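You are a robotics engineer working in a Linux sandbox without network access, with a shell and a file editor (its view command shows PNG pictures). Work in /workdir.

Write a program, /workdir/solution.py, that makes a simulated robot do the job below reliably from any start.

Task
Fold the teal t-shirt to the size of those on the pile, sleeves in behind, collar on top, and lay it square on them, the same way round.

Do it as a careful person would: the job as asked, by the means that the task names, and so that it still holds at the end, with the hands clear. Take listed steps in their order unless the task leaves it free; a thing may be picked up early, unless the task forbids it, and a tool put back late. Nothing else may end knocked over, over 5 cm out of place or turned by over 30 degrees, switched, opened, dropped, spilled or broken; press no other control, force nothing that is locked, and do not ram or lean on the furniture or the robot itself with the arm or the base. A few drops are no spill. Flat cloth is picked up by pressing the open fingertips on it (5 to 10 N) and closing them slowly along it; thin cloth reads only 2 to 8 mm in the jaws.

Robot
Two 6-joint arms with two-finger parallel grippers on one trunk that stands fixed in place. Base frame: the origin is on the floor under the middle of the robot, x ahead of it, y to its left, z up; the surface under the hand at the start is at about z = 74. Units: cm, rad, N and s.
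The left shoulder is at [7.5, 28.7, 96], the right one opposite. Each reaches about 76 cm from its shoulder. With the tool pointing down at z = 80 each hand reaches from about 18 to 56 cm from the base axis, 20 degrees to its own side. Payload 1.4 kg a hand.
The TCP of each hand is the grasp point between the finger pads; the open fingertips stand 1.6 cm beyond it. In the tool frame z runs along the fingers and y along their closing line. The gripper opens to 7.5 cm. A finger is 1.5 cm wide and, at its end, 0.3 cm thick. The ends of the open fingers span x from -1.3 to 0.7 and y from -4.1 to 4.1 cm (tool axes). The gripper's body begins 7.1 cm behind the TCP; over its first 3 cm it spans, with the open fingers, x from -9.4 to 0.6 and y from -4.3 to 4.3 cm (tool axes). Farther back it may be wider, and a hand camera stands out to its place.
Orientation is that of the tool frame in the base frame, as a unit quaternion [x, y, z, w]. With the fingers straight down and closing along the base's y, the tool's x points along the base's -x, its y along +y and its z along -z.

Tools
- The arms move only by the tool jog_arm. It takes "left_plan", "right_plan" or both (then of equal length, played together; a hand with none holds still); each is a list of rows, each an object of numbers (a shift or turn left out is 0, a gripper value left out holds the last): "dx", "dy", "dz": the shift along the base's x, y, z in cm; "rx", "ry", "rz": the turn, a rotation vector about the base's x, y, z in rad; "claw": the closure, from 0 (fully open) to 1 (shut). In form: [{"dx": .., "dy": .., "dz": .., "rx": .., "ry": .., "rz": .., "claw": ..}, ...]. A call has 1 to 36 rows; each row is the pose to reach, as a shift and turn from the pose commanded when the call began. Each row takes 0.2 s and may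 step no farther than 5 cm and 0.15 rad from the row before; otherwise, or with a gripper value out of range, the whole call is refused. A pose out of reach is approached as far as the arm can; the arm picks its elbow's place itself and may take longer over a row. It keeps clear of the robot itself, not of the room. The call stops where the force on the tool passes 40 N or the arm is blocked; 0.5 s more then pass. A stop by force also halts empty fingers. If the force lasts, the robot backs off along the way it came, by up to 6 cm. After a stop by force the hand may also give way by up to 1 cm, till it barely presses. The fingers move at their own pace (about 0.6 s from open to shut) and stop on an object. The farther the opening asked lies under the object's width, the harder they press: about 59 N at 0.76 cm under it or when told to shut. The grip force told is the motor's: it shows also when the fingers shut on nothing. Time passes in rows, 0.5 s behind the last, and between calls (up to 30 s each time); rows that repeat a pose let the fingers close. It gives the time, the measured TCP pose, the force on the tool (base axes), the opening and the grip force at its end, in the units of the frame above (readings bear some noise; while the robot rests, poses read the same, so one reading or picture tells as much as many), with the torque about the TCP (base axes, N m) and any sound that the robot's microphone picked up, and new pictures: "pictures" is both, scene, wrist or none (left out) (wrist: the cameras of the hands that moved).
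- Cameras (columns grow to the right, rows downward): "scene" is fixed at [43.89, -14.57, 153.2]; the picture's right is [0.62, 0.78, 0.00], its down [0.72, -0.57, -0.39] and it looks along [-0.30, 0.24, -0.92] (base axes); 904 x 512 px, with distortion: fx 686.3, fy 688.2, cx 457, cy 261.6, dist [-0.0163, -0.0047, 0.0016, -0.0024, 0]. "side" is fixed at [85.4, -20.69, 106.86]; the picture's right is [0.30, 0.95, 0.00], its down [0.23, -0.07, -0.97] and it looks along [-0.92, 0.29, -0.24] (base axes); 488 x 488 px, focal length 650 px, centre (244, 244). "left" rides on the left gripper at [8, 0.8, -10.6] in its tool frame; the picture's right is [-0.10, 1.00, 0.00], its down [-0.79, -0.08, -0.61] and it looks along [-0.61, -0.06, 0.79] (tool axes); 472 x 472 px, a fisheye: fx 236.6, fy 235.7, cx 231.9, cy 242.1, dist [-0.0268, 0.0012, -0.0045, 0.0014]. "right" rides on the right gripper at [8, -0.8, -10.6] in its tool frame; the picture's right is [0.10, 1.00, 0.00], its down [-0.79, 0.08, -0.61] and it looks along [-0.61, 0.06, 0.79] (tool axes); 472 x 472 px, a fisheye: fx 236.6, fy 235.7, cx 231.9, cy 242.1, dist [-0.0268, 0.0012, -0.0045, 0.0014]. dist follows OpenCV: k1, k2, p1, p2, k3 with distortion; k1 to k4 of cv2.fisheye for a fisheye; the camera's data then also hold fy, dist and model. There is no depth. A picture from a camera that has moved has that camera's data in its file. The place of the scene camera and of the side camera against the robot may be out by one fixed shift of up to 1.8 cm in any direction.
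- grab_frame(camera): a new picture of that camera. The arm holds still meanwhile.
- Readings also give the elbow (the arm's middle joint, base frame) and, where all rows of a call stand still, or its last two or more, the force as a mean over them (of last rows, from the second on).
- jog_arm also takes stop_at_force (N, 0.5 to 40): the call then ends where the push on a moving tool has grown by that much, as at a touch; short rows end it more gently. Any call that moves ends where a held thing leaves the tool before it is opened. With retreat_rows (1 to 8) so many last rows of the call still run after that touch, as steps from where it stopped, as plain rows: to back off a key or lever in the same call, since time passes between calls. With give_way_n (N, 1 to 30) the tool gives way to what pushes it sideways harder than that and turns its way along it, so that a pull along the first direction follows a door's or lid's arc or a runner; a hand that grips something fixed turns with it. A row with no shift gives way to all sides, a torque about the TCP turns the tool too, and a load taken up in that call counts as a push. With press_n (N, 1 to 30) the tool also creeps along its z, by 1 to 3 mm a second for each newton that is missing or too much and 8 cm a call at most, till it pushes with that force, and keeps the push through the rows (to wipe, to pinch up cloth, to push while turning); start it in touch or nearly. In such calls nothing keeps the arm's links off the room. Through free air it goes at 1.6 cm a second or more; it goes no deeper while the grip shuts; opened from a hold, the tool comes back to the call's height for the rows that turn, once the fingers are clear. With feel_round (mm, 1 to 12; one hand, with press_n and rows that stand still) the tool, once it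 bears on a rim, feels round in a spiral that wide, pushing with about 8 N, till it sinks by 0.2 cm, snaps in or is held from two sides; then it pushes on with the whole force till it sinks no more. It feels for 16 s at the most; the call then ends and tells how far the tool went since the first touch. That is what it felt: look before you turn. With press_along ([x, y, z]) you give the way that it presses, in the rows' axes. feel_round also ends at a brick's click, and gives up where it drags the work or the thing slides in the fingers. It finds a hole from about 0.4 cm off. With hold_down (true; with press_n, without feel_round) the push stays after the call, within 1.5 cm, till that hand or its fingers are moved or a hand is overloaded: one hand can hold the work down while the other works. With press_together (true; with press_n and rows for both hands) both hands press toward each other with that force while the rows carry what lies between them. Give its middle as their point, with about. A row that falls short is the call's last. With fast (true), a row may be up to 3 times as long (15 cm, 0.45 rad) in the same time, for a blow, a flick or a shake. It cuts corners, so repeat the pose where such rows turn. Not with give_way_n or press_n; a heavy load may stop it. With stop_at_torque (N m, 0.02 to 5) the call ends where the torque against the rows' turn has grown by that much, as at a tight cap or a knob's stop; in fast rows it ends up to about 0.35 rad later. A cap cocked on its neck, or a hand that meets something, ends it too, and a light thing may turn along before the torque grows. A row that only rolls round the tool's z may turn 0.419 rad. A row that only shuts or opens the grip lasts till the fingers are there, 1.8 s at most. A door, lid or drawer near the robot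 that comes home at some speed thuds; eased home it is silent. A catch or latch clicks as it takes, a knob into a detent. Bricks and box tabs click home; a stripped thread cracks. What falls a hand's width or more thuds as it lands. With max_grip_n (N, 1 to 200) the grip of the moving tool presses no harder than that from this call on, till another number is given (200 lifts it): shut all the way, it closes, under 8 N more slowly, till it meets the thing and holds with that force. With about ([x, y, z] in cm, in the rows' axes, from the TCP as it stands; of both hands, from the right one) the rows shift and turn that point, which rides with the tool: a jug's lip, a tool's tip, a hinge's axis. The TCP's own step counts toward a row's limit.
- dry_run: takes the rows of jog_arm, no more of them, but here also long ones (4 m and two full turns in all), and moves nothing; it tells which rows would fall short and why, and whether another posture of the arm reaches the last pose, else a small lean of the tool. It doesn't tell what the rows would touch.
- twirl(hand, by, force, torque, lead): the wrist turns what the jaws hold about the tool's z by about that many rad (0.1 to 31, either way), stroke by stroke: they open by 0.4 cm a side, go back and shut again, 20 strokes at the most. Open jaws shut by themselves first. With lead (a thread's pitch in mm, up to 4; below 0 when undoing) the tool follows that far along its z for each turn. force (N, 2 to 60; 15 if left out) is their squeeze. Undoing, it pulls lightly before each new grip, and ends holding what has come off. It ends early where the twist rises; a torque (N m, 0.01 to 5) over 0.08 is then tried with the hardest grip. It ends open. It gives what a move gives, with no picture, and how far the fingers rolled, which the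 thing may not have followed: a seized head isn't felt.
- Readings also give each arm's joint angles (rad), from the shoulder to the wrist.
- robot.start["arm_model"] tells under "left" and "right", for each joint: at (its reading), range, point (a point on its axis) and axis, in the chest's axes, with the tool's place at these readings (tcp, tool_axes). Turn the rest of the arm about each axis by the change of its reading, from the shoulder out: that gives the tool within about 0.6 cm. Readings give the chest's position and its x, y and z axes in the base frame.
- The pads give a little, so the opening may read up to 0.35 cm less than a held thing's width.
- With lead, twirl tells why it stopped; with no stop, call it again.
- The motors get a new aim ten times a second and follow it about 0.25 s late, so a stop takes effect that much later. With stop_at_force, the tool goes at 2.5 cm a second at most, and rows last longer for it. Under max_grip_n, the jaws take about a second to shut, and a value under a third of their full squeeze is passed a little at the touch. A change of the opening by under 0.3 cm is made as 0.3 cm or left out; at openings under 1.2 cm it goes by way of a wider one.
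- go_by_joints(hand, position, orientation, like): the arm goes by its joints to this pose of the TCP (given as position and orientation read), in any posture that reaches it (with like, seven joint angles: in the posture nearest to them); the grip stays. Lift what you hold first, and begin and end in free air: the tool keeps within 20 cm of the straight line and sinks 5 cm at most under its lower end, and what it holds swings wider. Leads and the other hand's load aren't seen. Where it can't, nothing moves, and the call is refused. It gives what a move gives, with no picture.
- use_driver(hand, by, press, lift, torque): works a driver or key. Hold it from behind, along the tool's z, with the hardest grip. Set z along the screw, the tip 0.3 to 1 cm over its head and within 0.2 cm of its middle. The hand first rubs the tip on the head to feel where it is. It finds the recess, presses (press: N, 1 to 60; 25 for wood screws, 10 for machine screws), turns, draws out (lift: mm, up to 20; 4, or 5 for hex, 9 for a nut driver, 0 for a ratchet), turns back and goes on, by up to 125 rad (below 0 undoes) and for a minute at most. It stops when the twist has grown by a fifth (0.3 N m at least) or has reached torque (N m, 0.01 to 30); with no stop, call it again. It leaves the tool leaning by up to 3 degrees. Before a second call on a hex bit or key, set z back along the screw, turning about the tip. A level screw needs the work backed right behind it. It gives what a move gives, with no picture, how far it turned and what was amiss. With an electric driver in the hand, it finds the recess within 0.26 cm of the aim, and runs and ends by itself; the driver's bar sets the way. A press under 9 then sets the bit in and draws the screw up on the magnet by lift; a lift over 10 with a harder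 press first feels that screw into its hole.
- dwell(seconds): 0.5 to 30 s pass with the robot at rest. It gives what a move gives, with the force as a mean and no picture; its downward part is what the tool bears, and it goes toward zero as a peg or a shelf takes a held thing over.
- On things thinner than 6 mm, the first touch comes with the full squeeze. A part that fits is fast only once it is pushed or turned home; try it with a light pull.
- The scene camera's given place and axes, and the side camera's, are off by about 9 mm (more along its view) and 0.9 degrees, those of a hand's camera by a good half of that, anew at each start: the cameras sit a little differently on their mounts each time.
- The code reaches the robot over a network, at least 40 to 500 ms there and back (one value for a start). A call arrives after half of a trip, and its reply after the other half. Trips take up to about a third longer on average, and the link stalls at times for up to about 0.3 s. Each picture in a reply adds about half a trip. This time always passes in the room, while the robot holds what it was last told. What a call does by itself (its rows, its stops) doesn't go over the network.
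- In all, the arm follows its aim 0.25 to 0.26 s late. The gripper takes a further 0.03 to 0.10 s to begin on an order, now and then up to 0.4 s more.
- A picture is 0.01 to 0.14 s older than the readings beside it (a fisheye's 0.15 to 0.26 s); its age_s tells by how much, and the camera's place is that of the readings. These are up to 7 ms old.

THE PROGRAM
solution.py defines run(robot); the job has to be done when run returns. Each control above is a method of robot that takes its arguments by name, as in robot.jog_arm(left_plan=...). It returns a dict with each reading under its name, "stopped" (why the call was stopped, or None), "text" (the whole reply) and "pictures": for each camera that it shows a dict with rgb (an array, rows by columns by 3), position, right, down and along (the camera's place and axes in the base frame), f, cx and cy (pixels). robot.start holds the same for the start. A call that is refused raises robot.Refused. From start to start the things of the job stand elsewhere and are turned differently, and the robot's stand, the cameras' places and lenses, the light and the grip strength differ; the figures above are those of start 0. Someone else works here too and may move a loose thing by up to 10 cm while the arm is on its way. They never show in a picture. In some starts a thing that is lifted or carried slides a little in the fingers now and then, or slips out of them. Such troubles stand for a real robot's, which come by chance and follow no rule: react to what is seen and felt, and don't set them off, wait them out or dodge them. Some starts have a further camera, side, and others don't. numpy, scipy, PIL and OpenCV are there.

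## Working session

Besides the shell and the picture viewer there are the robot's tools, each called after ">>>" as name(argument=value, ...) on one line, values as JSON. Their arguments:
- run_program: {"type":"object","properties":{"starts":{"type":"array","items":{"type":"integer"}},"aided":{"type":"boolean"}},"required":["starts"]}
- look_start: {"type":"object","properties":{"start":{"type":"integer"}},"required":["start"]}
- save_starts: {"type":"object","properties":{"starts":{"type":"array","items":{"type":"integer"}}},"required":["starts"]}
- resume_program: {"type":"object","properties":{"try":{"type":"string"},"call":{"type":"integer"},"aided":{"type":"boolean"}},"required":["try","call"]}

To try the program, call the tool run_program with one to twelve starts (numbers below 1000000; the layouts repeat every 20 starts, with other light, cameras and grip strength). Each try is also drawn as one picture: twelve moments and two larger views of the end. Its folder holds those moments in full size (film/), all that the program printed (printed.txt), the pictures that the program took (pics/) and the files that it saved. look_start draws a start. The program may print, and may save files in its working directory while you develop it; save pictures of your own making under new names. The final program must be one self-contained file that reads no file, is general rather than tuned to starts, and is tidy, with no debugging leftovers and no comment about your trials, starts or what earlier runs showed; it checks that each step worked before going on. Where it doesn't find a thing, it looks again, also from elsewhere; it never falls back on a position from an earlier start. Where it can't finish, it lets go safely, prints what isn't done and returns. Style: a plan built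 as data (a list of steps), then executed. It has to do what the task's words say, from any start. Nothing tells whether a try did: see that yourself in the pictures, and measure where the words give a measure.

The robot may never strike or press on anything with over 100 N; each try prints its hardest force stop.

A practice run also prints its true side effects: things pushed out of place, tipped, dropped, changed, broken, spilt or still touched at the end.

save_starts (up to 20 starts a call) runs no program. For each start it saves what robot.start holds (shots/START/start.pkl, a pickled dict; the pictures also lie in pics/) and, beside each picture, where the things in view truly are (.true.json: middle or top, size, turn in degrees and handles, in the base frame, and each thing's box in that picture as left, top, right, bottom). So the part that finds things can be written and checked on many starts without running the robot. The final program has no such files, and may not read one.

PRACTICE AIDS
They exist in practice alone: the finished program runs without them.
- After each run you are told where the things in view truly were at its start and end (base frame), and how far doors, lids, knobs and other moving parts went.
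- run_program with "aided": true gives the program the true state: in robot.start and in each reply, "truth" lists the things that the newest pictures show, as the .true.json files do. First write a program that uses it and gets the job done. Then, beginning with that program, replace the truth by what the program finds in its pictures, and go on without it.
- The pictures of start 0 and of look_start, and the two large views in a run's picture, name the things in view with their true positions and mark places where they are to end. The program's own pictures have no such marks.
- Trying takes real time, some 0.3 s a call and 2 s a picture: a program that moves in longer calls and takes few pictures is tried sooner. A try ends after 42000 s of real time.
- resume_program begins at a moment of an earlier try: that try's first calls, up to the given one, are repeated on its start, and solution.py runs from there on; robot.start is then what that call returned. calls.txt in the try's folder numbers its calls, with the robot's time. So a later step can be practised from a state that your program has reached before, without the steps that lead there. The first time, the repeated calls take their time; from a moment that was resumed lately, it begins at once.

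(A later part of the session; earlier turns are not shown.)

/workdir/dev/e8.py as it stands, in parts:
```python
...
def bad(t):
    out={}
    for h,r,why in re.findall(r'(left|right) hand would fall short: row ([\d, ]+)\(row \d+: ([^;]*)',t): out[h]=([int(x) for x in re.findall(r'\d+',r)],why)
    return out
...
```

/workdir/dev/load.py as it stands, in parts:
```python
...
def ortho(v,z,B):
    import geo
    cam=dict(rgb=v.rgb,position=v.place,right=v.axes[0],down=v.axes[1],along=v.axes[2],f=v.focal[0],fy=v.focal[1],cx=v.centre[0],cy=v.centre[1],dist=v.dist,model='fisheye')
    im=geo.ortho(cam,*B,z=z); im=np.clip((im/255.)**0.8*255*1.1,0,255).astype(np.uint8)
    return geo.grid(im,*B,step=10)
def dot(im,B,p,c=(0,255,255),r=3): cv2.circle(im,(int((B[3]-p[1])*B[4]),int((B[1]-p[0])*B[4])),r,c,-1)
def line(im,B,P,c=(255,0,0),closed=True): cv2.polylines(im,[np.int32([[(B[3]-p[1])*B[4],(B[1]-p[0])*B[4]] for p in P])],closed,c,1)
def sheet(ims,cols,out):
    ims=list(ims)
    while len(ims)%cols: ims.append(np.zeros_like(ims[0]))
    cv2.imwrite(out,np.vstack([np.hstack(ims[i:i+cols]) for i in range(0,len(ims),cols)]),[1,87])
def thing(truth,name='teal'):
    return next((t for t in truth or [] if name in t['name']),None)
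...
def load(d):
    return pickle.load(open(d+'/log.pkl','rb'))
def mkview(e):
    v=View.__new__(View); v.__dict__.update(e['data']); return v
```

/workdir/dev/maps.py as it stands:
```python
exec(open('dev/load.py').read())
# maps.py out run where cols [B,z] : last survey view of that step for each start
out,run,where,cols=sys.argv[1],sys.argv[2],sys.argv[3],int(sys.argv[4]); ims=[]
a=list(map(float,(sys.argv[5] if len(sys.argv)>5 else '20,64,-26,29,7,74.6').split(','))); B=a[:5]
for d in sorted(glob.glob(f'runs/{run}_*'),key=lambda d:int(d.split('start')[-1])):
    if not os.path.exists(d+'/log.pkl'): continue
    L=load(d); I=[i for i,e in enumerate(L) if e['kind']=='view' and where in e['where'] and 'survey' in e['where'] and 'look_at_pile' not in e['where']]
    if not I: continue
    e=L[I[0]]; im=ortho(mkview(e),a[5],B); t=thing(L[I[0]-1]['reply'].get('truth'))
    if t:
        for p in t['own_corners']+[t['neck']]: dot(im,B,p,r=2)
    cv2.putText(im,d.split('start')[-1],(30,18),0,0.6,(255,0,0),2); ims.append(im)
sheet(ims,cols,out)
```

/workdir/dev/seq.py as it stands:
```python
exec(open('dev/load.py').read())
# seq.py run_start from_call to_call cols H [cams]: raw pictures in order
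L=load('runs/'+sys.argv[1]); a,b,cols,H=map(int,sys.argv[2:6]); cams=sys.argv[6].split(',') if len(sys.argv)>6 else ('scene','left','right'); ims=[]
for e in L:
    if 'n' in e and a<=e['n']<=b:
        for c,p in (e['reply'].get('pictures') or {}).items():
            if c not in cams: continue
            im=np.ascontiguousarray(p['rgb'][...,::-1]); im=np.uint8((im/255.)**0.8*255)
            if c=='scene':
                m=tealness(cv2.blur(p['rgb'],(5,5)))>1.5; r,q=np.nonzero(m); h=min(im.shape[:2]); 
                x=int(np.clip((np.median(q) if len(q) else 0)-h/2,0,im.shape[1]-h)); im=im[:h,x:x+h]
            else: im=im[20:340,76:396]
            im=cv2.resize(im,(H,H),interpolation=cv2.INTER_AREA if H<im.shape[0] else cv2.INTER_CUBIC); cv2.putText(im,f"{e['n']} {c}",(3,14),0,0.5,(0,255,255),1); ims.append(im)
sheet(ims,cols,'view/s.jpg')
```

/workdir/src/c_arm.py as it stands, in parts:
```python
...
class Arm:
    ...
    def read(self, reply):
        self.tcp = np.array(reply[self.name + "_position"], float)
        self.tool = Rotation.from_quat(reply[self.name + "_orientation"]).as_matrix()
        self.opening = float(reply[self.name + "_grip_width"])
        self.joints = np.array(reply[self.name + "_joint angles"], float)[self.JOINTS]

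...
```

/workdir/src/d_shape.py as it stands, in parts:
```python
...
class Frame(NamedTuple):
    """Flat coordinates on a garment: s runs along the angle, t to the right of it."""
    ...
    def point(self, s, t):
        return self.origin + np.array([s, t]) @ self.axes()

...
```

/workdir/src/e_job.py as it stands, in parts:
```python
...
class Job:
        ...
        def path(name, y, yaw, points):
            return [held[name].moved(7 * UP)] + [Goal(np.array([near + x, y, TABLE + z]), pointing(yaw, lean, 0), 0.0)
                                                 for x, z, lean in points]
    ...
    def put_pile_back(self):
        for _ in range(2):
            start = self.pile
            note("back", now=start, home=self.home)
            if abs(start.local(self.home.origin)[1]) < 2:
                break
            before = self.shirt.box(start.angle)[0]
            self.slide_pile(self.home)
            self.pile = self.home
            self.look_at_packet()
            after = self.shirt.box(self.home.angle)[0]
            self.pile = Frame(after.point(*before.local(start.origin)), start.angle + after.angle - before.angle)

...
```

>>> run_program(starts=[1684,1718,1735,1740,1772,1782,1814,1831,1847,1863,1889,1916], aided=true)

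```text
start 1684: the program ran to its end; ended at 94 s after 57 calls; force stops 0; side effects: tee pile was pushed out of place; picture: runs/015_start1684/film.png
truly, at the start (base frame, cm): teal t-shirt middle [39.6, -1.8, 75.2], its own corners (two of the hem, then the upper outer ends) [[47.1, 15.1, 75.1], [42.6, 12.4, 74.2], [54.1, 2.6, 74.8], [41.0, -11.5, 74.6]], the middle of its top edge [40.8, -19.5, 74.2], 47% lying open; folded yellow t-shirt middle [38.6, -40.8, 77.1], turned -78.0 degrees; folded white t-shirt middle [38.5, -39.9, 75.0], turned -80.0 degrees
truly, at the end (base frame, cm): teal t-shirt middle [32.7, -2.8, 75.3], its own corners (two of the hem, then the upper outer ends) [[26.5, -13.8, 75.1], [40.3, -11.0, 75.6], [32.3, -5.8, 76.0], [34.6, -3.2, 74.5]], the middle of its top edge [32.5, -14.2, 74.2], 29% lying open; folded yellow t-shirt middle [37.5, -28.3, 77.1], turned -83.0 degrees; folded white t-shirt middle [37.3, -27.6, 75.0], turned -84.0 degrees
<run_path>.OutOfReach: the arms would be in each other's way

start 1718: the program ran to its end; ended at 118 s after 57 calls; force stops 0; side effects: none; picture: runs/015_start1718/film.png
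truly, at the start (base frame, cm): teal t-shirt middle [46.9, 3.5, 75.2], its own corners (two of the hem, then the upper outer ends) [[50.9, 21.6, 75.1], [47.0, 18.0, 74.2], [60.2, 10.7, 74.8], [50.2, -5.7, 74.6]], the middle of its top edge [51.6, -13.6, 74.2], 47% lying open; folded yellow t-shirt middle [41.9, -34.5, 77.1], turned -84.0 degrees; folded white t-shirt middle [41.9, -33.8, 75.0], turned -86.0 degrees
truly, at the end (base frame, cm): teal t-shirt middle [36.1, -34.8, 78.3], its own corners (two of the hem, then the upper outer ends) [[26.1, -26.1, 74.2], [38.4, -44.8, 76.7], [44.5, -34.8, 78.2], [42.8, -31.1, 79.4]], the middle of its top edge [51.9, -35.3, 78.3], 40% lying open; folded yellow t-shirt middle [42.1, -34.1, 77.1], turned -86.0 degrees; folded white t-shirt middle [42.2, -33.5, 75.0], turned -89.0 degrees

start 1735: the program ran to its end; ended at 78 s after 56 calls; force stops 0; side effects: tee pile was pushed out of place; picture: runs/015_start1735/film.png
truly, at the start (base frame, cm): teal t-shirt middle [37.8, 2.6, 75.2], its own corners (two of the hem, then the upper outer ends) [[47.2, 18.6, 75.1], [42.4, 16.4, 74.2], [52.7, 5.3, 74.9], [38.1, -7.2, 74.6]], the middle of its top edge [37.0, -15.1, 74.2], 47% lying open; folded yellow t-shirt middle [40.2, -36.1, 77.1], turned -91.0 degrees; folded white t-shirt middle [40.0, -36.0, 75.0], turned -94.0 degrees
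truly, at the end (base frame, cm): teal t-shirt middle [33.2, -2.9, 75.2], its own corners (two of the hem, then the upper outer ends) [[27.2, -9.1, 75.2], [34.5, -9.9, 76.1], [29.4, -7.2, 76.6], [35.8, -5.4, 74.5]], the middle of its top edge [34.3, -15.8, 74.2], 31% lying open; folded yellow t-shirt middle [40.1, -30.5, 77.1], turned -75.0 degrees; folded white t-shirt middle [40.0, -29.5, 75.0], turned -77.0 degrees
<run_path>.OutOfReach: the arms would be in each other's way

start 1740: the program ran to its end; ended at 94 s after 52 calls; force stops 0; side effects: tee pile was pushed out of place; picture: runs/015_start1740/film.png
truly, at the start (base frame, cm): teal t-shirt middle [39.4, 2.7, 75.2], its own corners (two of the hem, then the upper outer ends) [[42.2, 21.0, 75.1], [38.6, 17.2, 74.2], [52.2, 10.7, 74.9], [43.3, -6.2, 74.6]], the middle of its top edge [45.2, -14.0, 74.2], 47% lying open; folded yellow t-shirt middle [45.3, -38.8, 77.1], turned -102.0 degrees; folded white t-shirt middle [45.1, -38.8, 75.0], turned -104.0 degrees
truly, at the end (base frame, cm): teal t-shirt middle [33.2, -2.4, 75.1], its own corners (two of the hem, then the upper outer ends) [[25.2, -7.3, 75.3], [35.2, -10.8, 75.0], [26.9, -7.6, 75.8], [36.0, -4.3, 74.5]], the middle of its top edge [35.3, -15.3, 74.2], 32% lying open; folded yellow t-shirt middle [44.0, -27.8, 77.1], turned -71.0 degrees; folded white t-shirt middle [43.9, -27.6, 75.0], turned -73.0 degrees
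<run_path>.OutOfReach: the arms would be in each other's way

start 1772: the program ran to its end; ended at 129 s after 67 calls; force stops 0; side effects: none; picture: runs/015_start1772/film.png
truly, at the start (base frame, cm): teal t-shirt middle [30.5, -2.2, 75.2], its own corners (two of the hem, then the upper outer ends) [[37.9, 14.8, 75.1], [33.4, 12.0, 74.2], [44.9, 2.4, 74.9], [32.0, -11.8, 74.6]], the middle of its top edge [31.9, -19.9, 74.2], 47% lying open; folded yellow t-shirt middle [38.1, -39.6, 77.1], turned -104.0 degrees; folded white t-shirt middle [38.0, -39.4, 75.0], turned -106.0 degrees; wooden cruet stand middle [68.6, -39.0, 75.3], turned 90.0 degrees
truly, at the end (base frame, cm): teal t-shirt middle [36.3, -39.0, 79.3], its own corners (two of the hem, then the upper outer ends) [[36.3, -28.8, 78.6], [40.6, -48.3, 78.2], [48.1, -46.4, 79.1], [43.0, -35.7, 78.3]], the middle of its top edge [49.3, -43.7, 79.0], 36% lying open; folded yellow t-shirt middle [39.4, -38.5, 77.1], turned -104.0 degrees; folded white t-shirt middle [39.0, -38.9, 75.0], turned -109.0 degrees

start 1782: the program ran to its end; ended at 132 s after 58 calls; force stops 0; side effects: none; picture: runs/015_start1782/film.png
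truly, at the start (base frame, cm): teal t-shirt middle [46.5, -1.5, 75.2], its own corners (two of the hem, then the upper outer ends) [[50.9, 16.5, 75.1], [46.9, 13.0, 74.2], [59.9, 5.4, 74.8], [49.7, -10.7, 74.6]], the middle of its top edge [50.9, -18.7, 74.2], 47% lying open; folded yellow t-shirt middle [42.2, -40.6, 77.1], turned -84.0 degrees; folded white t-shirt middle [42.2, -39.9, 75.0], turned -87.0 degrees
truly, at the end (base frame, cm): teal t-shirt middle [40.6, -39.5, 79.1], its own corners (two of the hem, then the upper outer ends) [[44.4, -29.2, 74.1], [45.3, -45.5, 79.0], [47.6, -39.1, 78.2], [50.6, -29.8, 75.8]], the middle of its top edge [53.9, -44.1, 77.2], 36% lying open; folded yellow t-shirt middle [41.6, -39.8, 77.1], turned -88.0 degrees; folded white t-shirt middle [41.8, -39.4, 75.0], turned -89.0 degrees

start 1814: the program ran to its end; ended at 100 s after 52 calls; force stops 0; side effects: none; picture: runs/015_start1814/film.png
truly, at the start (base frame, cm): teal t-shirt middle [31.9, 2.0, 75.2], its own corners (two of the hem, then the upper outer ends) [[37.0, 19.8, 75.1], [33.0, 16.5, 74.2], [45.6, 8.4, 74.8], [34.7, -7.4, 74.6]], the middle of its top edge [35.5, -15.3, 74.2], 47% lying open; folded yellow t-shirt middle [42.6, -34.1, 77.1], turned -68.0 degrees; folded white t-shirt middle [42.4, -33.8, 75.0], turned -71.0 degrees; bread basket middle [74.0, 39.0, 76.0], turned 90.0 degrees
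truly, at the end (base frame, cm): teal t-shirt middle [32.5, -2.4, 75.4], its own corners (two of the hem, then the upper outer ends) [[28.3, -10.0, 76.0], [40.0, -9.5, 75.5], [30.5, -6.7, 75.3], [34.9, -3.9, 74.5]], the middle of its top edge [32.4, -14.5, 74.2], 30% lying open; folded yellow t-shirt middle [41.1, -29.5, 77.1], turned -72.0 degrees; folded white t-shirt middle [41.0, -29.5, 75.0], turned -72.0 degrees; wooden cruet stand middle [68.6, -29.0, 75.3], turned 90.0 degrees
<run_path>.OutOfReach: the arms would be in each other's way

start 1831: the program ran to its end; ended at 136 s after 73 calls; force stops 0; side effects: none; picture: runs/015_start1831/film.png
truly, at the start (base frame, cm): teal t-shirt middle [36.6, -11.9, 75.2], its own corners (two of the hem, then the upper outer ends) [[40.3, 6.3, 75.1], [36.5, 2.6, 74.2], [49.8, -4.5, 74.9], [40.1, -21.0, 74.6]], the middle of its top edge [41.6, -28.9, 74.2], 47% lying open; folded yellow t-shirt middle [50.4, -49.9, 77.1], turned -87.0 degrees; folded white t-shirt middle [50.5, -49.5, 75.0], turned -89.0 degrees
truly, at the end (base frame, cm): teal t-shirt middle [42.7, -48.2, 78.2], its own corners (two of the hem, then the upper outer ends) [[44.1, -39.0, 76.8], [44.0, -54.8, 78.6], [46.4, -48.9, 79.1], [56.7, -39.9, 78.3]], the middle of its top edge [56.9, -52.9, 78.3], 36% lying open; folded yellow t-shirt middle [49.8, -48.8, 77.1], turned -90.0 degrees; folded white t-shirt middle [51.2, -49.4, 75.0], turned -91.0 degrees

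start 1847: the program ran to its end; ended at 104 s after 62 calls; force stops 0; side effects: tee pile was pushed out of place; picture: runs/015_start1847/film.png
truly, at the start (base frame, cm): teal t-shirt middle [30.7, -2.2, 75.2], its own corners (two of the hem, then the upper outer ends) [[36.2, 15.5, 75.1], [32.0, 12.2, 74.2], [44.5, 3.9, 74.9], [33.3, -11.6, 74.6]], the middle of its top edge [34.0, -19.6, 74.2], 47% lying open; folded yellow t-shirt middle [32.5, -40.8, 77.1], turned -71.0 degrees; folded white t-shirt middle [32.3, -40.3, 75.0], turned -74.0 degrees
truly, at the end (base frame, cm): teal t-shirt middle [31.0, -3.2, 75.3], its own corners (two of the hem, then the upper outer ends) [[28.2, -6.9, 78.1], [35.3, -12.0, 75.8], [29.5, -8.5, 75.9], [33.0, -4.1, 74.5]], the middle of its top edge [31.1, -14.5, 74.2], 28% lying open; folded yellow t-shirt middle [32.4, -32.1, 77.1], turned -87.0 degrees; folded white t-shirt middle [32.4, -31.7, 75.0], turned -89.0 degrees; bread basket middle [69.0, 34.0, 76.0], turned 90.0 degrees
<run_path>.OutOfReach: the arms would be in each other's way

start 1863: the program ran to its end; ended at 55 s after 31 calls; force stops 0; side effects: none; picture: runs/015_start1863/film.png
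truly, at the start (base frame, cm): teal t-shirt middle [42.8, 2.5, 75.2], its own corners (two of the hem, then the upper outer ends) [[45.0, 20.9, 75.1], [41.5, 17.0, 74.2], [55.3, 11.0, 74.8], [47.0, -6.3, 74.6]], the middle of its top edge [49.2, -14.0, 74.2], 46% lying open; folded yellow t-shirt middle [48.0, -37.9, 77.1], turned -122.0 degrees; folded white t-shirt middle [47.8, -37.0, 75.0], turned -124.0 degrees
truly, at the end (base frame, cm): teal t-shirt middle [33.4, 3.7, 74.7], its own corners (two of the hem, then the upper outer ends) [[29.6, 25.6, 75.0], [36.1, 26.0, 76.4], [27.8, -6.3, 76.6], [35.3, -4.7, 74.9]], the middle of its top edge [35.4, -15.8, 74.2], 53% lying open
<run_path>.OutOfReach: the arms would be in each other's way

start 1889: the program ran to its end; ended at 111 s after 49 calls; force stops 0; side effects: none; picture: runs/015_start1889/film.png
truly, at the start (base frame, cm): teal t-shirt middle [42.6, 7.1, 75.2], its own corners (two of the hem, then the upper outer ends) [[46.1, 25.3, 75.1], [42.3, 21.6, 74.2], [55.7, 14.7, 74.8], [46.2, -2.0, 74.6]], the middle of its top edge [47.8, -9.9, 74.2], 47% lying open; folded yellow t-shirt middle [47.8, -35.4, 77.1], turned -77.0 degrees; folded white t-shirt middle [47.7, -34.5, 75.0], turned -79.0 degrees
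truly, at the end (base frame, cm): teal t-shirt middle [50.5, -32.5, 78.1], its own corners (two of the hem, then the upper outer ends) [[54.6, -24.5, 74.4], [60.5, -42.4, 76.7], [53.4, -31.4, 78.6], [50.8, -24.1, 74.4]], the middle of its top edge [59.3, -31.3, 75.6], 33% lying open; folded yellow t-shirt middle [47.0, -35.3, 77.1], turned -80.0 degrees; folded white t-shirt middle [47.1, -35.0, 75.0], turned -82.0 degrees; wooden cruet stand middle [73.6, -29.0, 75.3], turned 90.0 degrees

start 1916: the program ran to its end; ended at 109 s after 49 calls; force stops 0; side effects: none; picture: runs/015_start1916/film.png
truly, at the start (base frame, cm): teal t-shirt middle [31.4, 3.2, 75.2], its own corners (two of the hem, then the upper outer ends) [[38.2, 20.4, 75.1], [33.8, 17.5, 74.2], [45.7, 8.2, 74.8], [33.2, -6.4, 74.6]], the middle of its top edge [33.4, -14.4, 74.2], 47% lying open; folded yellow t-shirt middle [38.2, -41.2, 77.1], turned -76.0 degrees; folded white t-shirt middle [38.0, -40.3, 75.0], turned -78.0 degrees; checked napkin middle [68.9, -0.5, 75.3], its own corners [[83.1, 14.2, 74.0], [57.3, 17.0, 74.0], [58.0, -17.0, 74.0], [74.2, -18.6, 74.0]], 65% lying open; wooden cruet stand middle [63.6, -34.0, 75.3], turned 90.0 degrees
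truly, at the end (base frame, cm): teal t-shirt middle [41.8, -39.8, 78.3], its own corners (two of the hem, then the upper outer ends) [[49.6, -30.6, 74.2], [51.0, -42.0, 78.2], [47.4, -35.5, 78.7], [32.0, -24.1, 74.1]], the middle of its top edge [50.3, -36.2, 75.6], 35% lying open; folded yellow t-shirt middle [37.9, -41.9, 77.1], turned -74.0 degrees; folded white t-shirt middle [37.6, -41.3, 75.0], turned -76.0 degrees; bread basket middle [69.0, 34.0, 76.0], turned 90.0 degrees; wooden cruet stand middle [63.6, -34.0, 75.3], turned 90.0 degrees
```

```bash
cd /workdir && cp src/e_job.py old/e_job_015.py; cp dev/variants.py old/variants_015.py; cat > dev/final.py <<'E'
exec(open('dev/load.py').read())
# final.py out run cols where: first packet view of that step for each start, over the pile
out,run,cols=sys.argv[1],sys.argv[2],int(sys.argv[3]); ims=[]; which=int(sys.argv[4]) if len(sys.argv)>4 else 0
for d in sorted(glob.glob(f'runs/{run}_*'),key=lambda d:int(d.split('start')[-1])):
    if not os.path.exists(d+'/log.pkl'): continue
    L=load(d); I=[i for i,e in enumerate(L) if e['kind']=='view' and 'look_at_packet' in e['where']]
    if not I: continue
    i=I[which]; e=L[i]; trs=[x['reply'].get('truth') for x in L[:i] if 'reply' in x]; t=thing(trs[-1]); y=next(thing(tr,'yellow t') for tr in trs[::-1] if thing(tr,'yellow t'))
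    c=np.round(y['centre'][:2]); B=[c[0]-19,c[0]+19,c[1]-17,c[1]+17,9]
    im=ortho(mkview(e),79.2,B); F=Frame(np.array(y['centre'][:2]),y['yaw']+90)
    line(im,B,[F.point(a*11.45,b*9.45) for a,b in((1,1),(1,-1),(-1,-1),(-1,1))])
    txt=''
    if t:
        for p in t['own_corners']+[t['neck']]: dot(im,B,p,r=2)
        line(im,B,t['corners'],(0,0,255)); txt=f" top {t['top_z']}"
    cv2.putText(im,d.split('start')[-1]+txt,(30,18),0,0.6,(255,0,0),2); ims.append(im)
sheet(ims,cols,out)
E
python dev/final.py view/f.jpg 015 4; python dev/maps.py view/a.jpg 015 fold_in_half 5 18,52,-22,16,8,75.5;  python dev/maps.py view/b.jpg 015 fold_far_side 4 18,52,-22,33,7,75; for d in runs/015_*; do echo == $d; grep -E "# (dry|chosen|unreach|short)" $d/log.txt | cut -c1-200 | sed 's/hand would fall short//; s/; another posture.*//' | uniq -c | tail -8; done
```

```text
== runs/015_start1684
      1   # chosen {'choice': [0, 15]}
      1   # dry {'text': 'every row is in reach'}
      1   # chosen {'choice': [0, 25]}
      3   # dry {'text': "left : row 2 (row 2: the arm would meet the robot's body; short by 2.1 cm and 0.017 rad
      3   # dry {'text': "left : row 2, 3 (row 2: the arm would meet the robot's body; short by 2.1 cm and 0.035 rad
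      3   # dry {'text': "left : row 2, 3, 18 (row 2: the arm would meet the robot's body; short by 6.2 cm and 0.07 rad
      2   # dry {'text': "left : row 3, 4, 5, 18 (row 3: the arm would meet the robot's body; short by 5.5 cm and 0.192 rad
      1   # dry {'text': "left : row 3, 4, 5, 17, 18 (row 3: the arm would meet the robot's body; short by 5.8 cm and 0.209 rad
== runs/015_start1718
      1   # dry {'text': 'every row is in reach'}
      1   # chosen {'choice': [[[-25, 0, -25], [0, 32, -80], 1.0, 2.0], [[58, 28, 55], [0, 30, 95], 1.3, 1.0]]}
      1   # dry {'text': 'every row is in reach'}
      1   # chosen {'choice': [0, 25]}
      1   # dry {'text': 'every row is in reach'}
      1   # chosen {'choice': [[[-50, 22, -50], -95, [25, 40, 40, 30]], [[45], -50, [0, 40, 30, 10]]]}
      1   # dry {'text': 'every row is in reach'}
      1   # chosen {'choice': [0, 25]}
== runs/015_start1735
      1   # chosen {'choice': [0, 25]}
      4   # dry {'text': "left : row 1, 2, 3, 5, 6, 18 (row 1: the arm would meet the robot's body; short by 0.4 cm and 0.017 rad; no clear posture reaches the last pose from here; it doe
      1   # dry {'text': "left : row 2, 3 (row 2: the arm would meet the robot's body; short by 3.4 cm and 0.035 rad; no clear posture reaches the last pose from here; it does with the to
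      2   # dry {'text': "left : row 2, 3, 5 (row 2: the arm would meet the robot's body; short by 3.3 cm and 0.017 rad; no clear posture reaches the last pose from here; it does with the
      1   # dry {'text': "left : row 2, 3, 5, 6 (row 2: the arm would meet the robot's body; short by 3.2 cm and 0.035 rad; no clear posture reaches the last pose from here; it does with 
      4   # dry {'text': "left : row 2 (row 2: the arm would meet the robot's body; short by 1.8 cm and 0.017 rad
      1   # dry {'text': "left : row 3, 4, 5, 6 (row 3: the arm would meet the robot's body; short by 5.8 cm and 0.227 rad; no clear posture reaches the last pose from here; it does with 
      3   # dry {'text': "left : row 3, 4, 5, 6 (row 3: the arm would meet the robot's body; short by 6.0 cm and 0.244 rad; no clear posture reaches the last pose from here; it does with 
== runs/015_start1740
      1   # dry {'text': 'every row is in reach'}
      1   # chosen {'choice': [0, 6]}
      1   # unreachable {'choice': [[[80, -15, 80], -35, [25, 40, 40, 0]], [[80], -30, [0, 40, 30, 0]]], 'why': 'the left hand cannot reach [24.  0. 92.]'}
      1   # unreachable {'choice': [[[80, -15, 80], -35, [25, 40, 40, 0]], [[45], -50, [0, 40, 30, 10]]], 'why': 'the left hand cannot reach [24.  0. 92.]'}
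      1   # unreachable {'choice': [[[80, -15, 80], -35, [25, 40, 40, 0]], [[45], -65, [0, 30, 20, 0]]], 'why': 'the left hand cannot reach [24.  0. 92.]'}
      3   # dry {'text': "left : row 2 (row 2: the arm would meet the robot's body; short by 1.3 cm and 0.017 rad
      3   # dry {'text': "left : row 2, 3 (row 2: the arm would meet the robot's body; short by 4.2 cm and 0.052 rad; no clear posture reaches the last pose from here; it does with the to
      3   # dry {'text': "left : row 2, 3, 4, 5, 6 (row 2: the arm would meet the robot's body; short by 2.0 cm and 0.017 rad; no clear posture reaches the last pose from here; it does wi
== runs/015_start1772
      1   # chosen {'choice': [0, 25]}
      1   # dry {'text': 'every row is in reach'}
      1   # chosen {'choice': [0, 25]}
      1   # dry {'text': 'left : row 5, 6 (row 5: the arm would meet the other arm; short by 2.1 cm and 0.0 rad; no clear posture reaches the last pose from here; it does with the tool tu
      1   # dry {'text': 'every row is in reach'}
      1   # chosen {'choice': [[[-90, 20, -90], -110, [25, 40, 40, 30]], [[45], -50, [0, 40, 30, 10]]]}
      1   # dry {'text': 'every row is in reach'}
      1   # chosen {'choice': [0, 25]}
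== runs/015_start1782
      1   # chosen {'choice': [0, 6]}
      1   # dry {'text': 'right : row 1, 2 (row 1: the arm would meet the other arm; short by 0.8 cm and 0.0 rad
      1   # dry {'text': 'every row is in reach'}
      1   # chosen {'choice': [[[45, 10, -45], -50, [20, 40, 40, 20]], [[15], -75, [0, 40, 30, 15]]]}
      1   # short {'text': ["left hand out of reach, approached as far as the arm can: row 8 (row 8: the arm would meet the robot's body; short by 0.5 cm and 0.017 rad)"]}
      1   # short {'text': ["left hand out of reach, approached as far as the arm can: row 1 (row 1: the arm would meet the robot's body; short by 0.4 cm and 0.035 rad)"]}
      1   # dry {'text': 'every row is in reach'}
      1   # chosen {'choice': [0, 25]}
== runs/015_start1814
      1   # unreachable {'choice': [0, 15], 'why': 'the right hand cannot reach [ 45. -47.  84.]'}
      1   # unreachable {'choice': [180, 35], 'why': 'the right hand cannot reach [ 45. -47.  84.]'}
      1   # dry {'text': 'every row is in reach'}
      1   # chosen {'choice': [0, 6]}
      3   # dry {'text': "left : row 2 (row 2: the arm would meet the robot's body; short by 2.4 cm and 0.035 rad
      3   # dry {'text': "left : row 2 (row 2: the arm would meet the robot's body; short by 2.3 cm and 0.035 rad
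      3   # dry {'text': "left : row 2, 3 (row 2: the arm would meet the robot's body; short by 6.6 cm and 0.087 rad; no clear posture reaches the last pose from here; it does with the to
      3   # dry {'text': "left : row 3, 18 (row 3: the arm would meet the robot's body; short by 3.4 cm and 0.14 rad; no clear posture reaches the last pose from here; it does with the to
== runs/015_start1831
      3   # dry {'text': "left : row 2 (row 2: the arm would meet the robot's body; short by 1.3 cm and 0.017 rad; no clear posture reaches the last pose from here; it does with the tool 
      3   # dry {'text': "left : row 2 (row 2: the arm would meet the robot's body; short by 1.1 cm and 0.017 rad; no clear posture reaches the last pose from here; it does with the tool 
      2   # dry {'text': "left : row 2 (row 2: the arm would meet the robot's body; short by 3.4 cm and 0.035 rad
      1   # dry {'text': "left : row 2 (row 2: the arm would meet the robot's body; short by 2.1 cm and 0.017 rad
      1   # dry {'text': 'every row is in reach'}
      1   # chosen {'choice': [[[-90, 20, -90], -110, [25, 40, 40, 30]], [[45], -50, [0, 40, 30, 10]]]}
      1   # dry {'text': 'every row is in reach'}
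      1   # chosen {'choice': [0, 25]}
== runs/015_start1847
      1   # dry {'text': 'every row is in reach'}
      1   # chosen {'choice': [0, 25]}
      3   # dry {'text': "left : row 2, 14, 15, 16, 17, 18, 19 (row 2: the arm would meet the robot's body; short by 2.3 cm and 0.017 rad
      3   # dry {'text': "left : row 2, 3, 14, 15, 16, 17, 18, 19 (row 2: the arm would meet the robot's body; short by 7.6 cm and 0.105 rad
      2   # dry {'text': "left : row 1, 2, 3, 13, 14, 15, 16, 17, 18, 19 (row 1: the arm would meet the robot's body; short by 0.9 cm and 0.017 rad; no clear posture reaches the last pose
      1   # dry {'text': "left : row 1, 2, 3, 13, 14, 15, 16, 17, 18, 19 (row 1: the arm would meet the robot's body; short by 0.8 cm and 0.017 rad; no clear posture reaches the last pose
      2   # dry {'text': "left : row 1, 2, 3, 5, 6, 13, 14, 15, 16, 17, 18, 19 (row 1: the arm would meet the robot's body; short by 0.4 cm and 0.017 rad; no clear posture reaches the las
      1   # dry {'text': "left : row 2, 3, 5, 6, 13, 14, 15, 16, 17, 18, 19 (row 2: the arm would meet the robot's body; short by 7.5 cm and 0.07 rad; no clear posture reaches the last po
== runs/015_start1863
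      1   # dry {'text': "right : row 2, 3, 4, 5 (row 2: the arm would meet the robot's body; short by 11.2 cm and 0.175 rad
      2   # dry {'text': "right : row 2, 3 (row 2: the arm would meet the robot's body; short by 7.6 cm and 0.122 rad
      1   # dry {'text': "right : row 2, 3 (row 2: the arm would meet the robot's body; short by 6.8 cm and 0.105 rad
      1   # dry {'text': "right : row 2, 3, 11, 12, 13, 14, 15, 16, 17 (row 2: the arm would meet the robot's body; short by 6.9 cm and 0.105 rad
== runs/015_start1889
      1   # unreachable {'choice': [180, 35], 'why': 'the right hand cannot reach [ 52. -48.  84.]'}
      1   # unreachable {'choice': [0, 6], 'why': 'the right hand cannot reach [ 52. -48.  84.]'}
      1   # dry {'text': 'every row is in reach'}
      1   # chosen {'choice': [0, 0]}
      1   # dry {'text': 'every row is in reach'}
      1   # chosen {'choice': [[[-55, 18, -55], -75, [25, 40, 30, 0]], [[35], -50, [0, 30, 0, 0]]]}
      1   # dry {'text': 'every row is in reach'}
      1   # chosen {'choice': [0, 25]}
== runs/015_start1916
      1   # unreachable {'choice': [0, 25], 'why': 'the right hand cannot reach [ 37. -56.  84.]'}
      1   # dry {'text': 'every row is in reach'}
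      1   # chosen {'choice': [0, 15]}
      1   # dry {'text': 'every row is in reach'}
      1   # chosen {'choice': [[[-55, 18, -55], -75, [25, 40, 30, 0]], [[35], -50, [0, 30, 0, 0]]]}
      1   # dry {'text': 'every row is in reach'}
      1   # chosen {'choice': [0, 25]}
```

View /workdir/view/f.jpg

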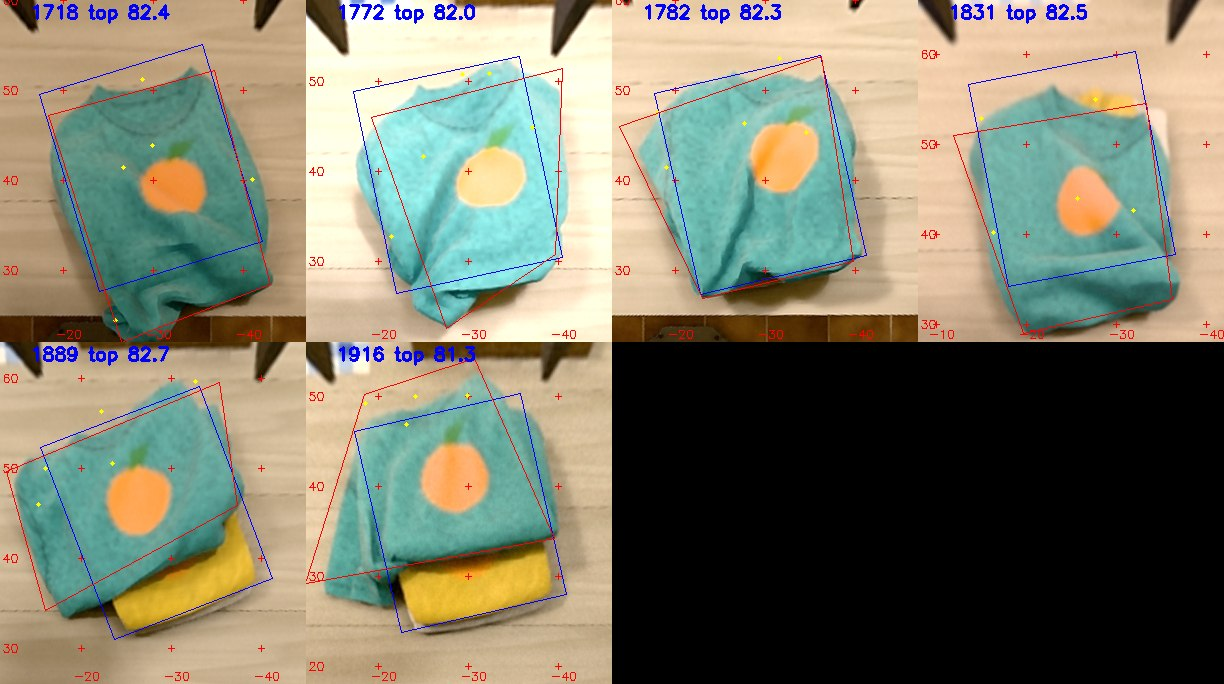

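View /workdir/view/a.jpg

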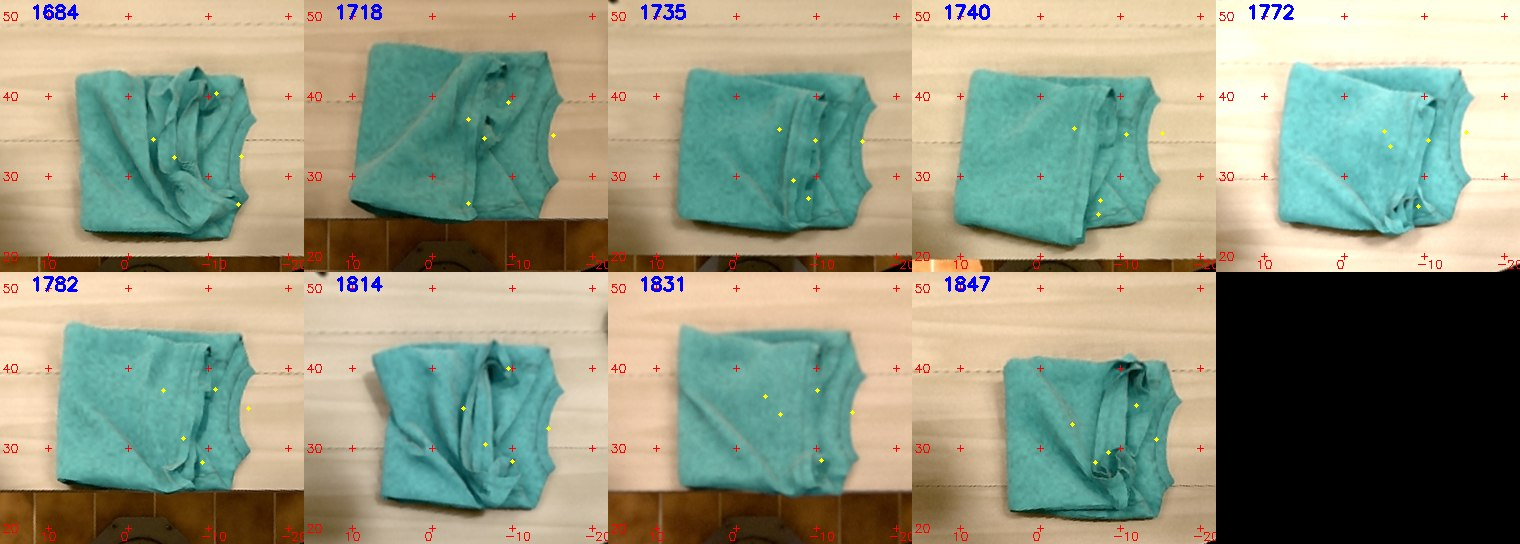

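View /workdir/view/b.jpg

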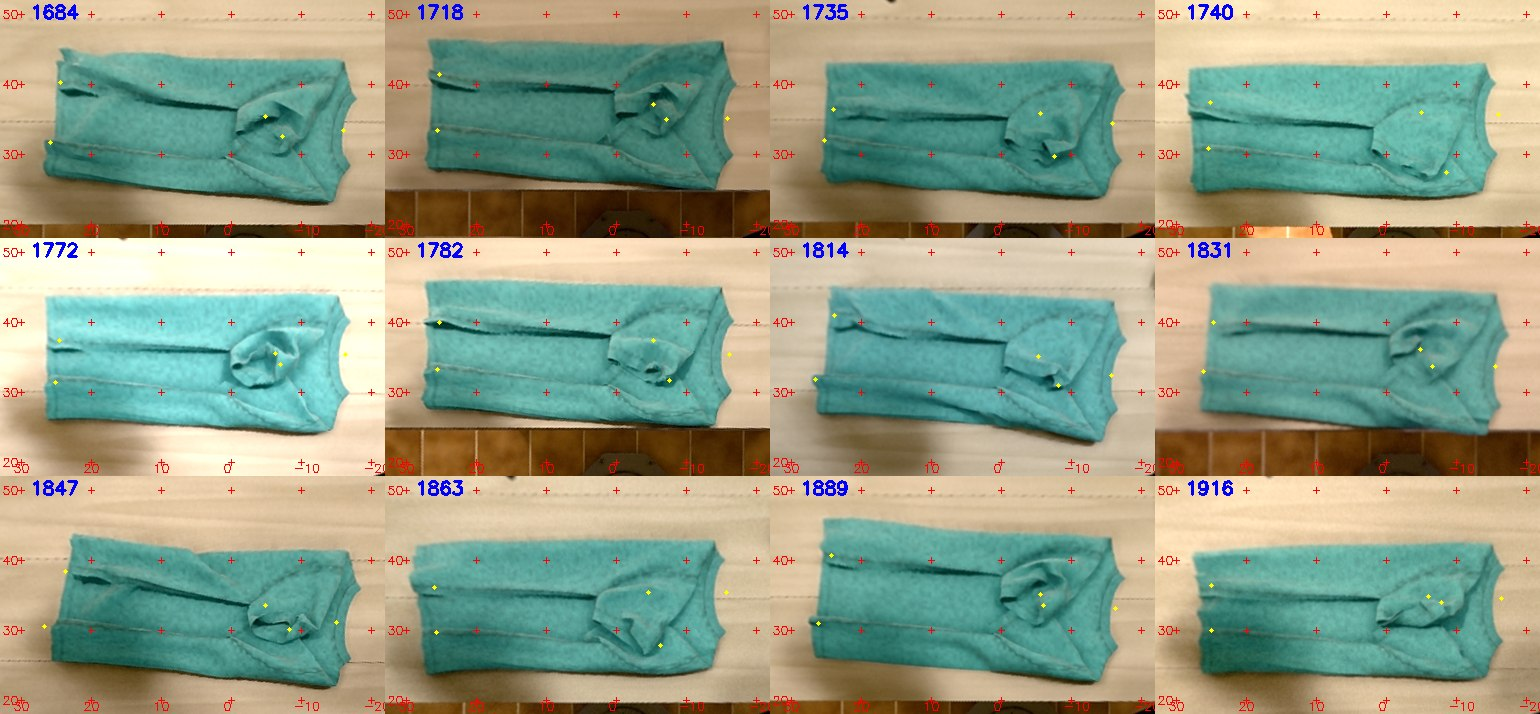

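```bash
cd /workdir && for s in 1889 1916; do grep "z_fold" runs/015_start$s/log.txt | cut -c1-230 | sed 's/real=[0-9]* stop=None//'; done; python dev/seq.py 015_start1916 33 43 6 300; cp view/s.jpg view/s1.jpg; python dev/seq.py 015_start1889 33 43 6 300
```

```text
  # variant {'arch': 1.5, 'open': 3.5, 'brush': 3.5, 'y': -14.5, 'hem': [-2.2, 5.8, 3.7], 'sh': [2, 1, 0.7], 'out': 28, 'back': 2, 'cuff': [1.0, -1.0], 'grab': 1.5, 'loss': 1.3, 'farlean': 25, 'edges': [9.8, 9.6], 'fopen': 4.5, 'f
32 dry_run z_fold/first_possible/can_do t=None 
33 jog_arm z_fold/pinch/move/jog t=69.5  | l n=13 p=[23.69, -12.81, 81.82] F=[-1.5, 4.3, -0.2] w=4.5 g=0.1 | r n=13 p=[41.73, -14.61, 81.87] F=[-3.8, -2.6, 0.5] w=4.5 g=0.1
34 grab_frame z_fold/pinch/view t=None 
35 grab_frame z_fold/pinch/view t=None 
36 jog_arm z_fold/pinch/move/jog t=72.9  | l n=9 p=[25.47, -12.38, 75.71] F=[-0.9, 0.7, 9.3] w=4.5 g=0.1 | r n=9 p=[41.69, -15.09, 75.75] F=[2.4, 0.6, 11.0] w=4.5 g=0.1
37 jog_arm z_fold/pinch/move/jog t=74.6  | l n=2 p=[26.05, -12.23, 75.78] F=[-0.2, 3.8, 6.5] w=0.35 g=51.1 | r n=2 p=[41.13, -14.47, 75.73] F=[-0.8, 1.0, 9.1] w=0.33 g=50.8
38 jog_arm z_fold/move/jog t=78.6  | l n=15 p=[25.97, -0.49, 116.95] F=[-0.5, 2.4, -4.7] w=0.35 g=51.2 | r n=15 p=[40.34, -3.22, 117.0] F=[-1.5, -0.9, -2.1] w=0.33 g=50.8
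39 jog_arm z_fold/move/jog t=82.3  | l n=13 p=[51.36, -14.63, 119.81] F=[-1.2, -1.0, -1.4] w=0.35 g=51.5 | r n=13 p=[57.57, -30.02, 120.83] F=[-5.5, 2.5, -4.2] w=0.33 g=51.0
40 jog_arm z_fold/move/jog t=86.4  | l n=14 p=[29.22, -24.46, 99.41] F=[-1.9, 4.9, -2.6] w=0.35 g=51.0 | r n=14 p=[35.69, -40.74, 99.76] F=[-0.5, 1.7, 0.2] w=0.3 g=50.6
41 jog_arm z_fold/move/jog t=89.7  | l n=11 p=[48.82, -16.67, 82.56] F=[-4.0, 4.1, -0.7] w=0.35 g=51.5 | r n=11 p=[55.07, -31.95, 83.37] F=[1.5, 1.0, -0.3] w=0.3 g=50.9
42 jog_arm z_fold/move/jog t=92.8  | l n=9 p=[51.18, -15.08, 90.16] F=[1.9, 0.0, -1.4] w=3.55 g=0.0 | r n=9 p=[58.35, -31.87, 91.98] F=[-4.0, 1.5, -2.4] w=3.5 g=0.1
43 jog_arm z_fold/look_at_packet/look_at_shirt/survey/move/jog t=96.9  | l n=15 p=[32.65, 35.87, 94.47] F=[-0.9, -0.6, -1.9] w=7.5 g=0.0 | r n=15 p=[39.0, -28.89, 101.87] F=[2.3, -1.2, 1.4] w=7.5 g=0.0
44 grab_frame z_fold/look_at_packet/look_at_shirt/survey/view t=None 
  # variant {'arch': 1.5, 'open': 3.5, 'brush': 3.5, 'y': -14.5, 'hem': [-2.2, 5.8, 3.7], 'sh': [2, 1, 0.7], 'out': 28, 'back': 2, 'cuff': [1.0, -1.0], 'grab': 1.5, 'loss': 1.3, 'farlean': 25, 'edges': [9.8, 9.6], 'fopen': 4.5, 'f
32 dry_run z_fold/first_possible/can_do t=None 
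33 jog_arm z_fold/pinch/move/jog t=68.5  | l n=13 p=[26.38, -12.53, 82.35] F=[-1.8, 3.6, 0.8] w=4.5 g=0.0 | r n=13 p=[39.34, -12.59, 81.74] F=[-3.5, -0.6, 1.9] w=4.5 g=0.0
34 grab_frame z_fold/pinch/view t=None 
35 grab_frame z_fold/pinch/view t=None 
36 jog_arm z_fold/pinch/move/jog t=72.0  | l n=10 p=[26.52, -15.55, 76.41] F=[-0.6, 0.8, 15.0] w=4.5 g=0.1 | r n=10 p=[39.7, -13.59, 75.74] F=[1.2, 1.0, 9.2] w=4.5 g=0.1
37 jog_arm z_fold/pinch/move/jog t=73.6  | l n=2 p=[27.11, -15.7, 76.45] F=[0.1, -0.7, 14.2] w=0.35 g=48.1 | r n=2 p=[39.1, -13.61, 75.74] F=[-3.8, -0.6, 7.5] w=0.31 g=51.0
38 jog_arm z_fold/move/jog t=77.5  | l n=15 p=[26.59, -0.42, 117.02] F=[-2.2, 2.8, -4.1] w=0.35 g=47.6 | r n=15 p=[38.1, -1.92, 116.78] F=[-0.6, 0.4, 0.7] w=0.31 g=50.5
39 jog_arm z_fold/move/jog t=81.0  | l n=12 p=[45.79, -19.22, 119.53] F=[-3.8, 3.8, -2.6] w=0.35 g=47.3 | r n=12 p=[49.04, -31.82, 120.69] F=[0.6, 0.7, 1.8] w=0.3 g=50.4
40 jog_arm z_fold/move/jog t=84.7  | l n=13 p=[22.19, -25.73, 99.63] F=[-2.3, 4.7, -3.2] w=0.33 g=46.7 | r n=13 p=[25.32, -38.48, 100.03] F=[2.4, -0.3, 1.2] w=0.29 g=50.8
41 jog_arm z_fold/move/jog t=87.9  | l n=11 p=[43.18, -20.46, 83.0] F=[-3.3, 5.0, 0.3] w=0.33 g=47.1 | r n=11 p=[46.51, -32.58, 82.82] F=[-3.9, 1.2, 0.6] w=0.29 g=50.4
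42 jog_arm z_fold/move/jog t=90.5  | l n=8 p=[46.19, -20.44, 93.67] F=[-2.7, 3.6, 1.8] w=3.54 g=0.1 | r n=8 p=[49.94, -32.49, 91.7] F=[0.0, 0.5, -0.6] w=3.48 g=0.0
43 jog_arm z_fold/look_at_packet/look_at_shirt/survey/move/jog t=94.7  | l n=15 p=[32.73, 36.38, 94.66] F=[-3.6, -0.8, -0.3] w=7.5 g=0.0 | r n=15 p=[31.06, -29.37, 101.91] F=[2.1, 0.2, -0.3] w=7.49 g=0.1
44 grab_frame z_fold/look_at_packet/look_at_shirt/survey/view t=None 
```

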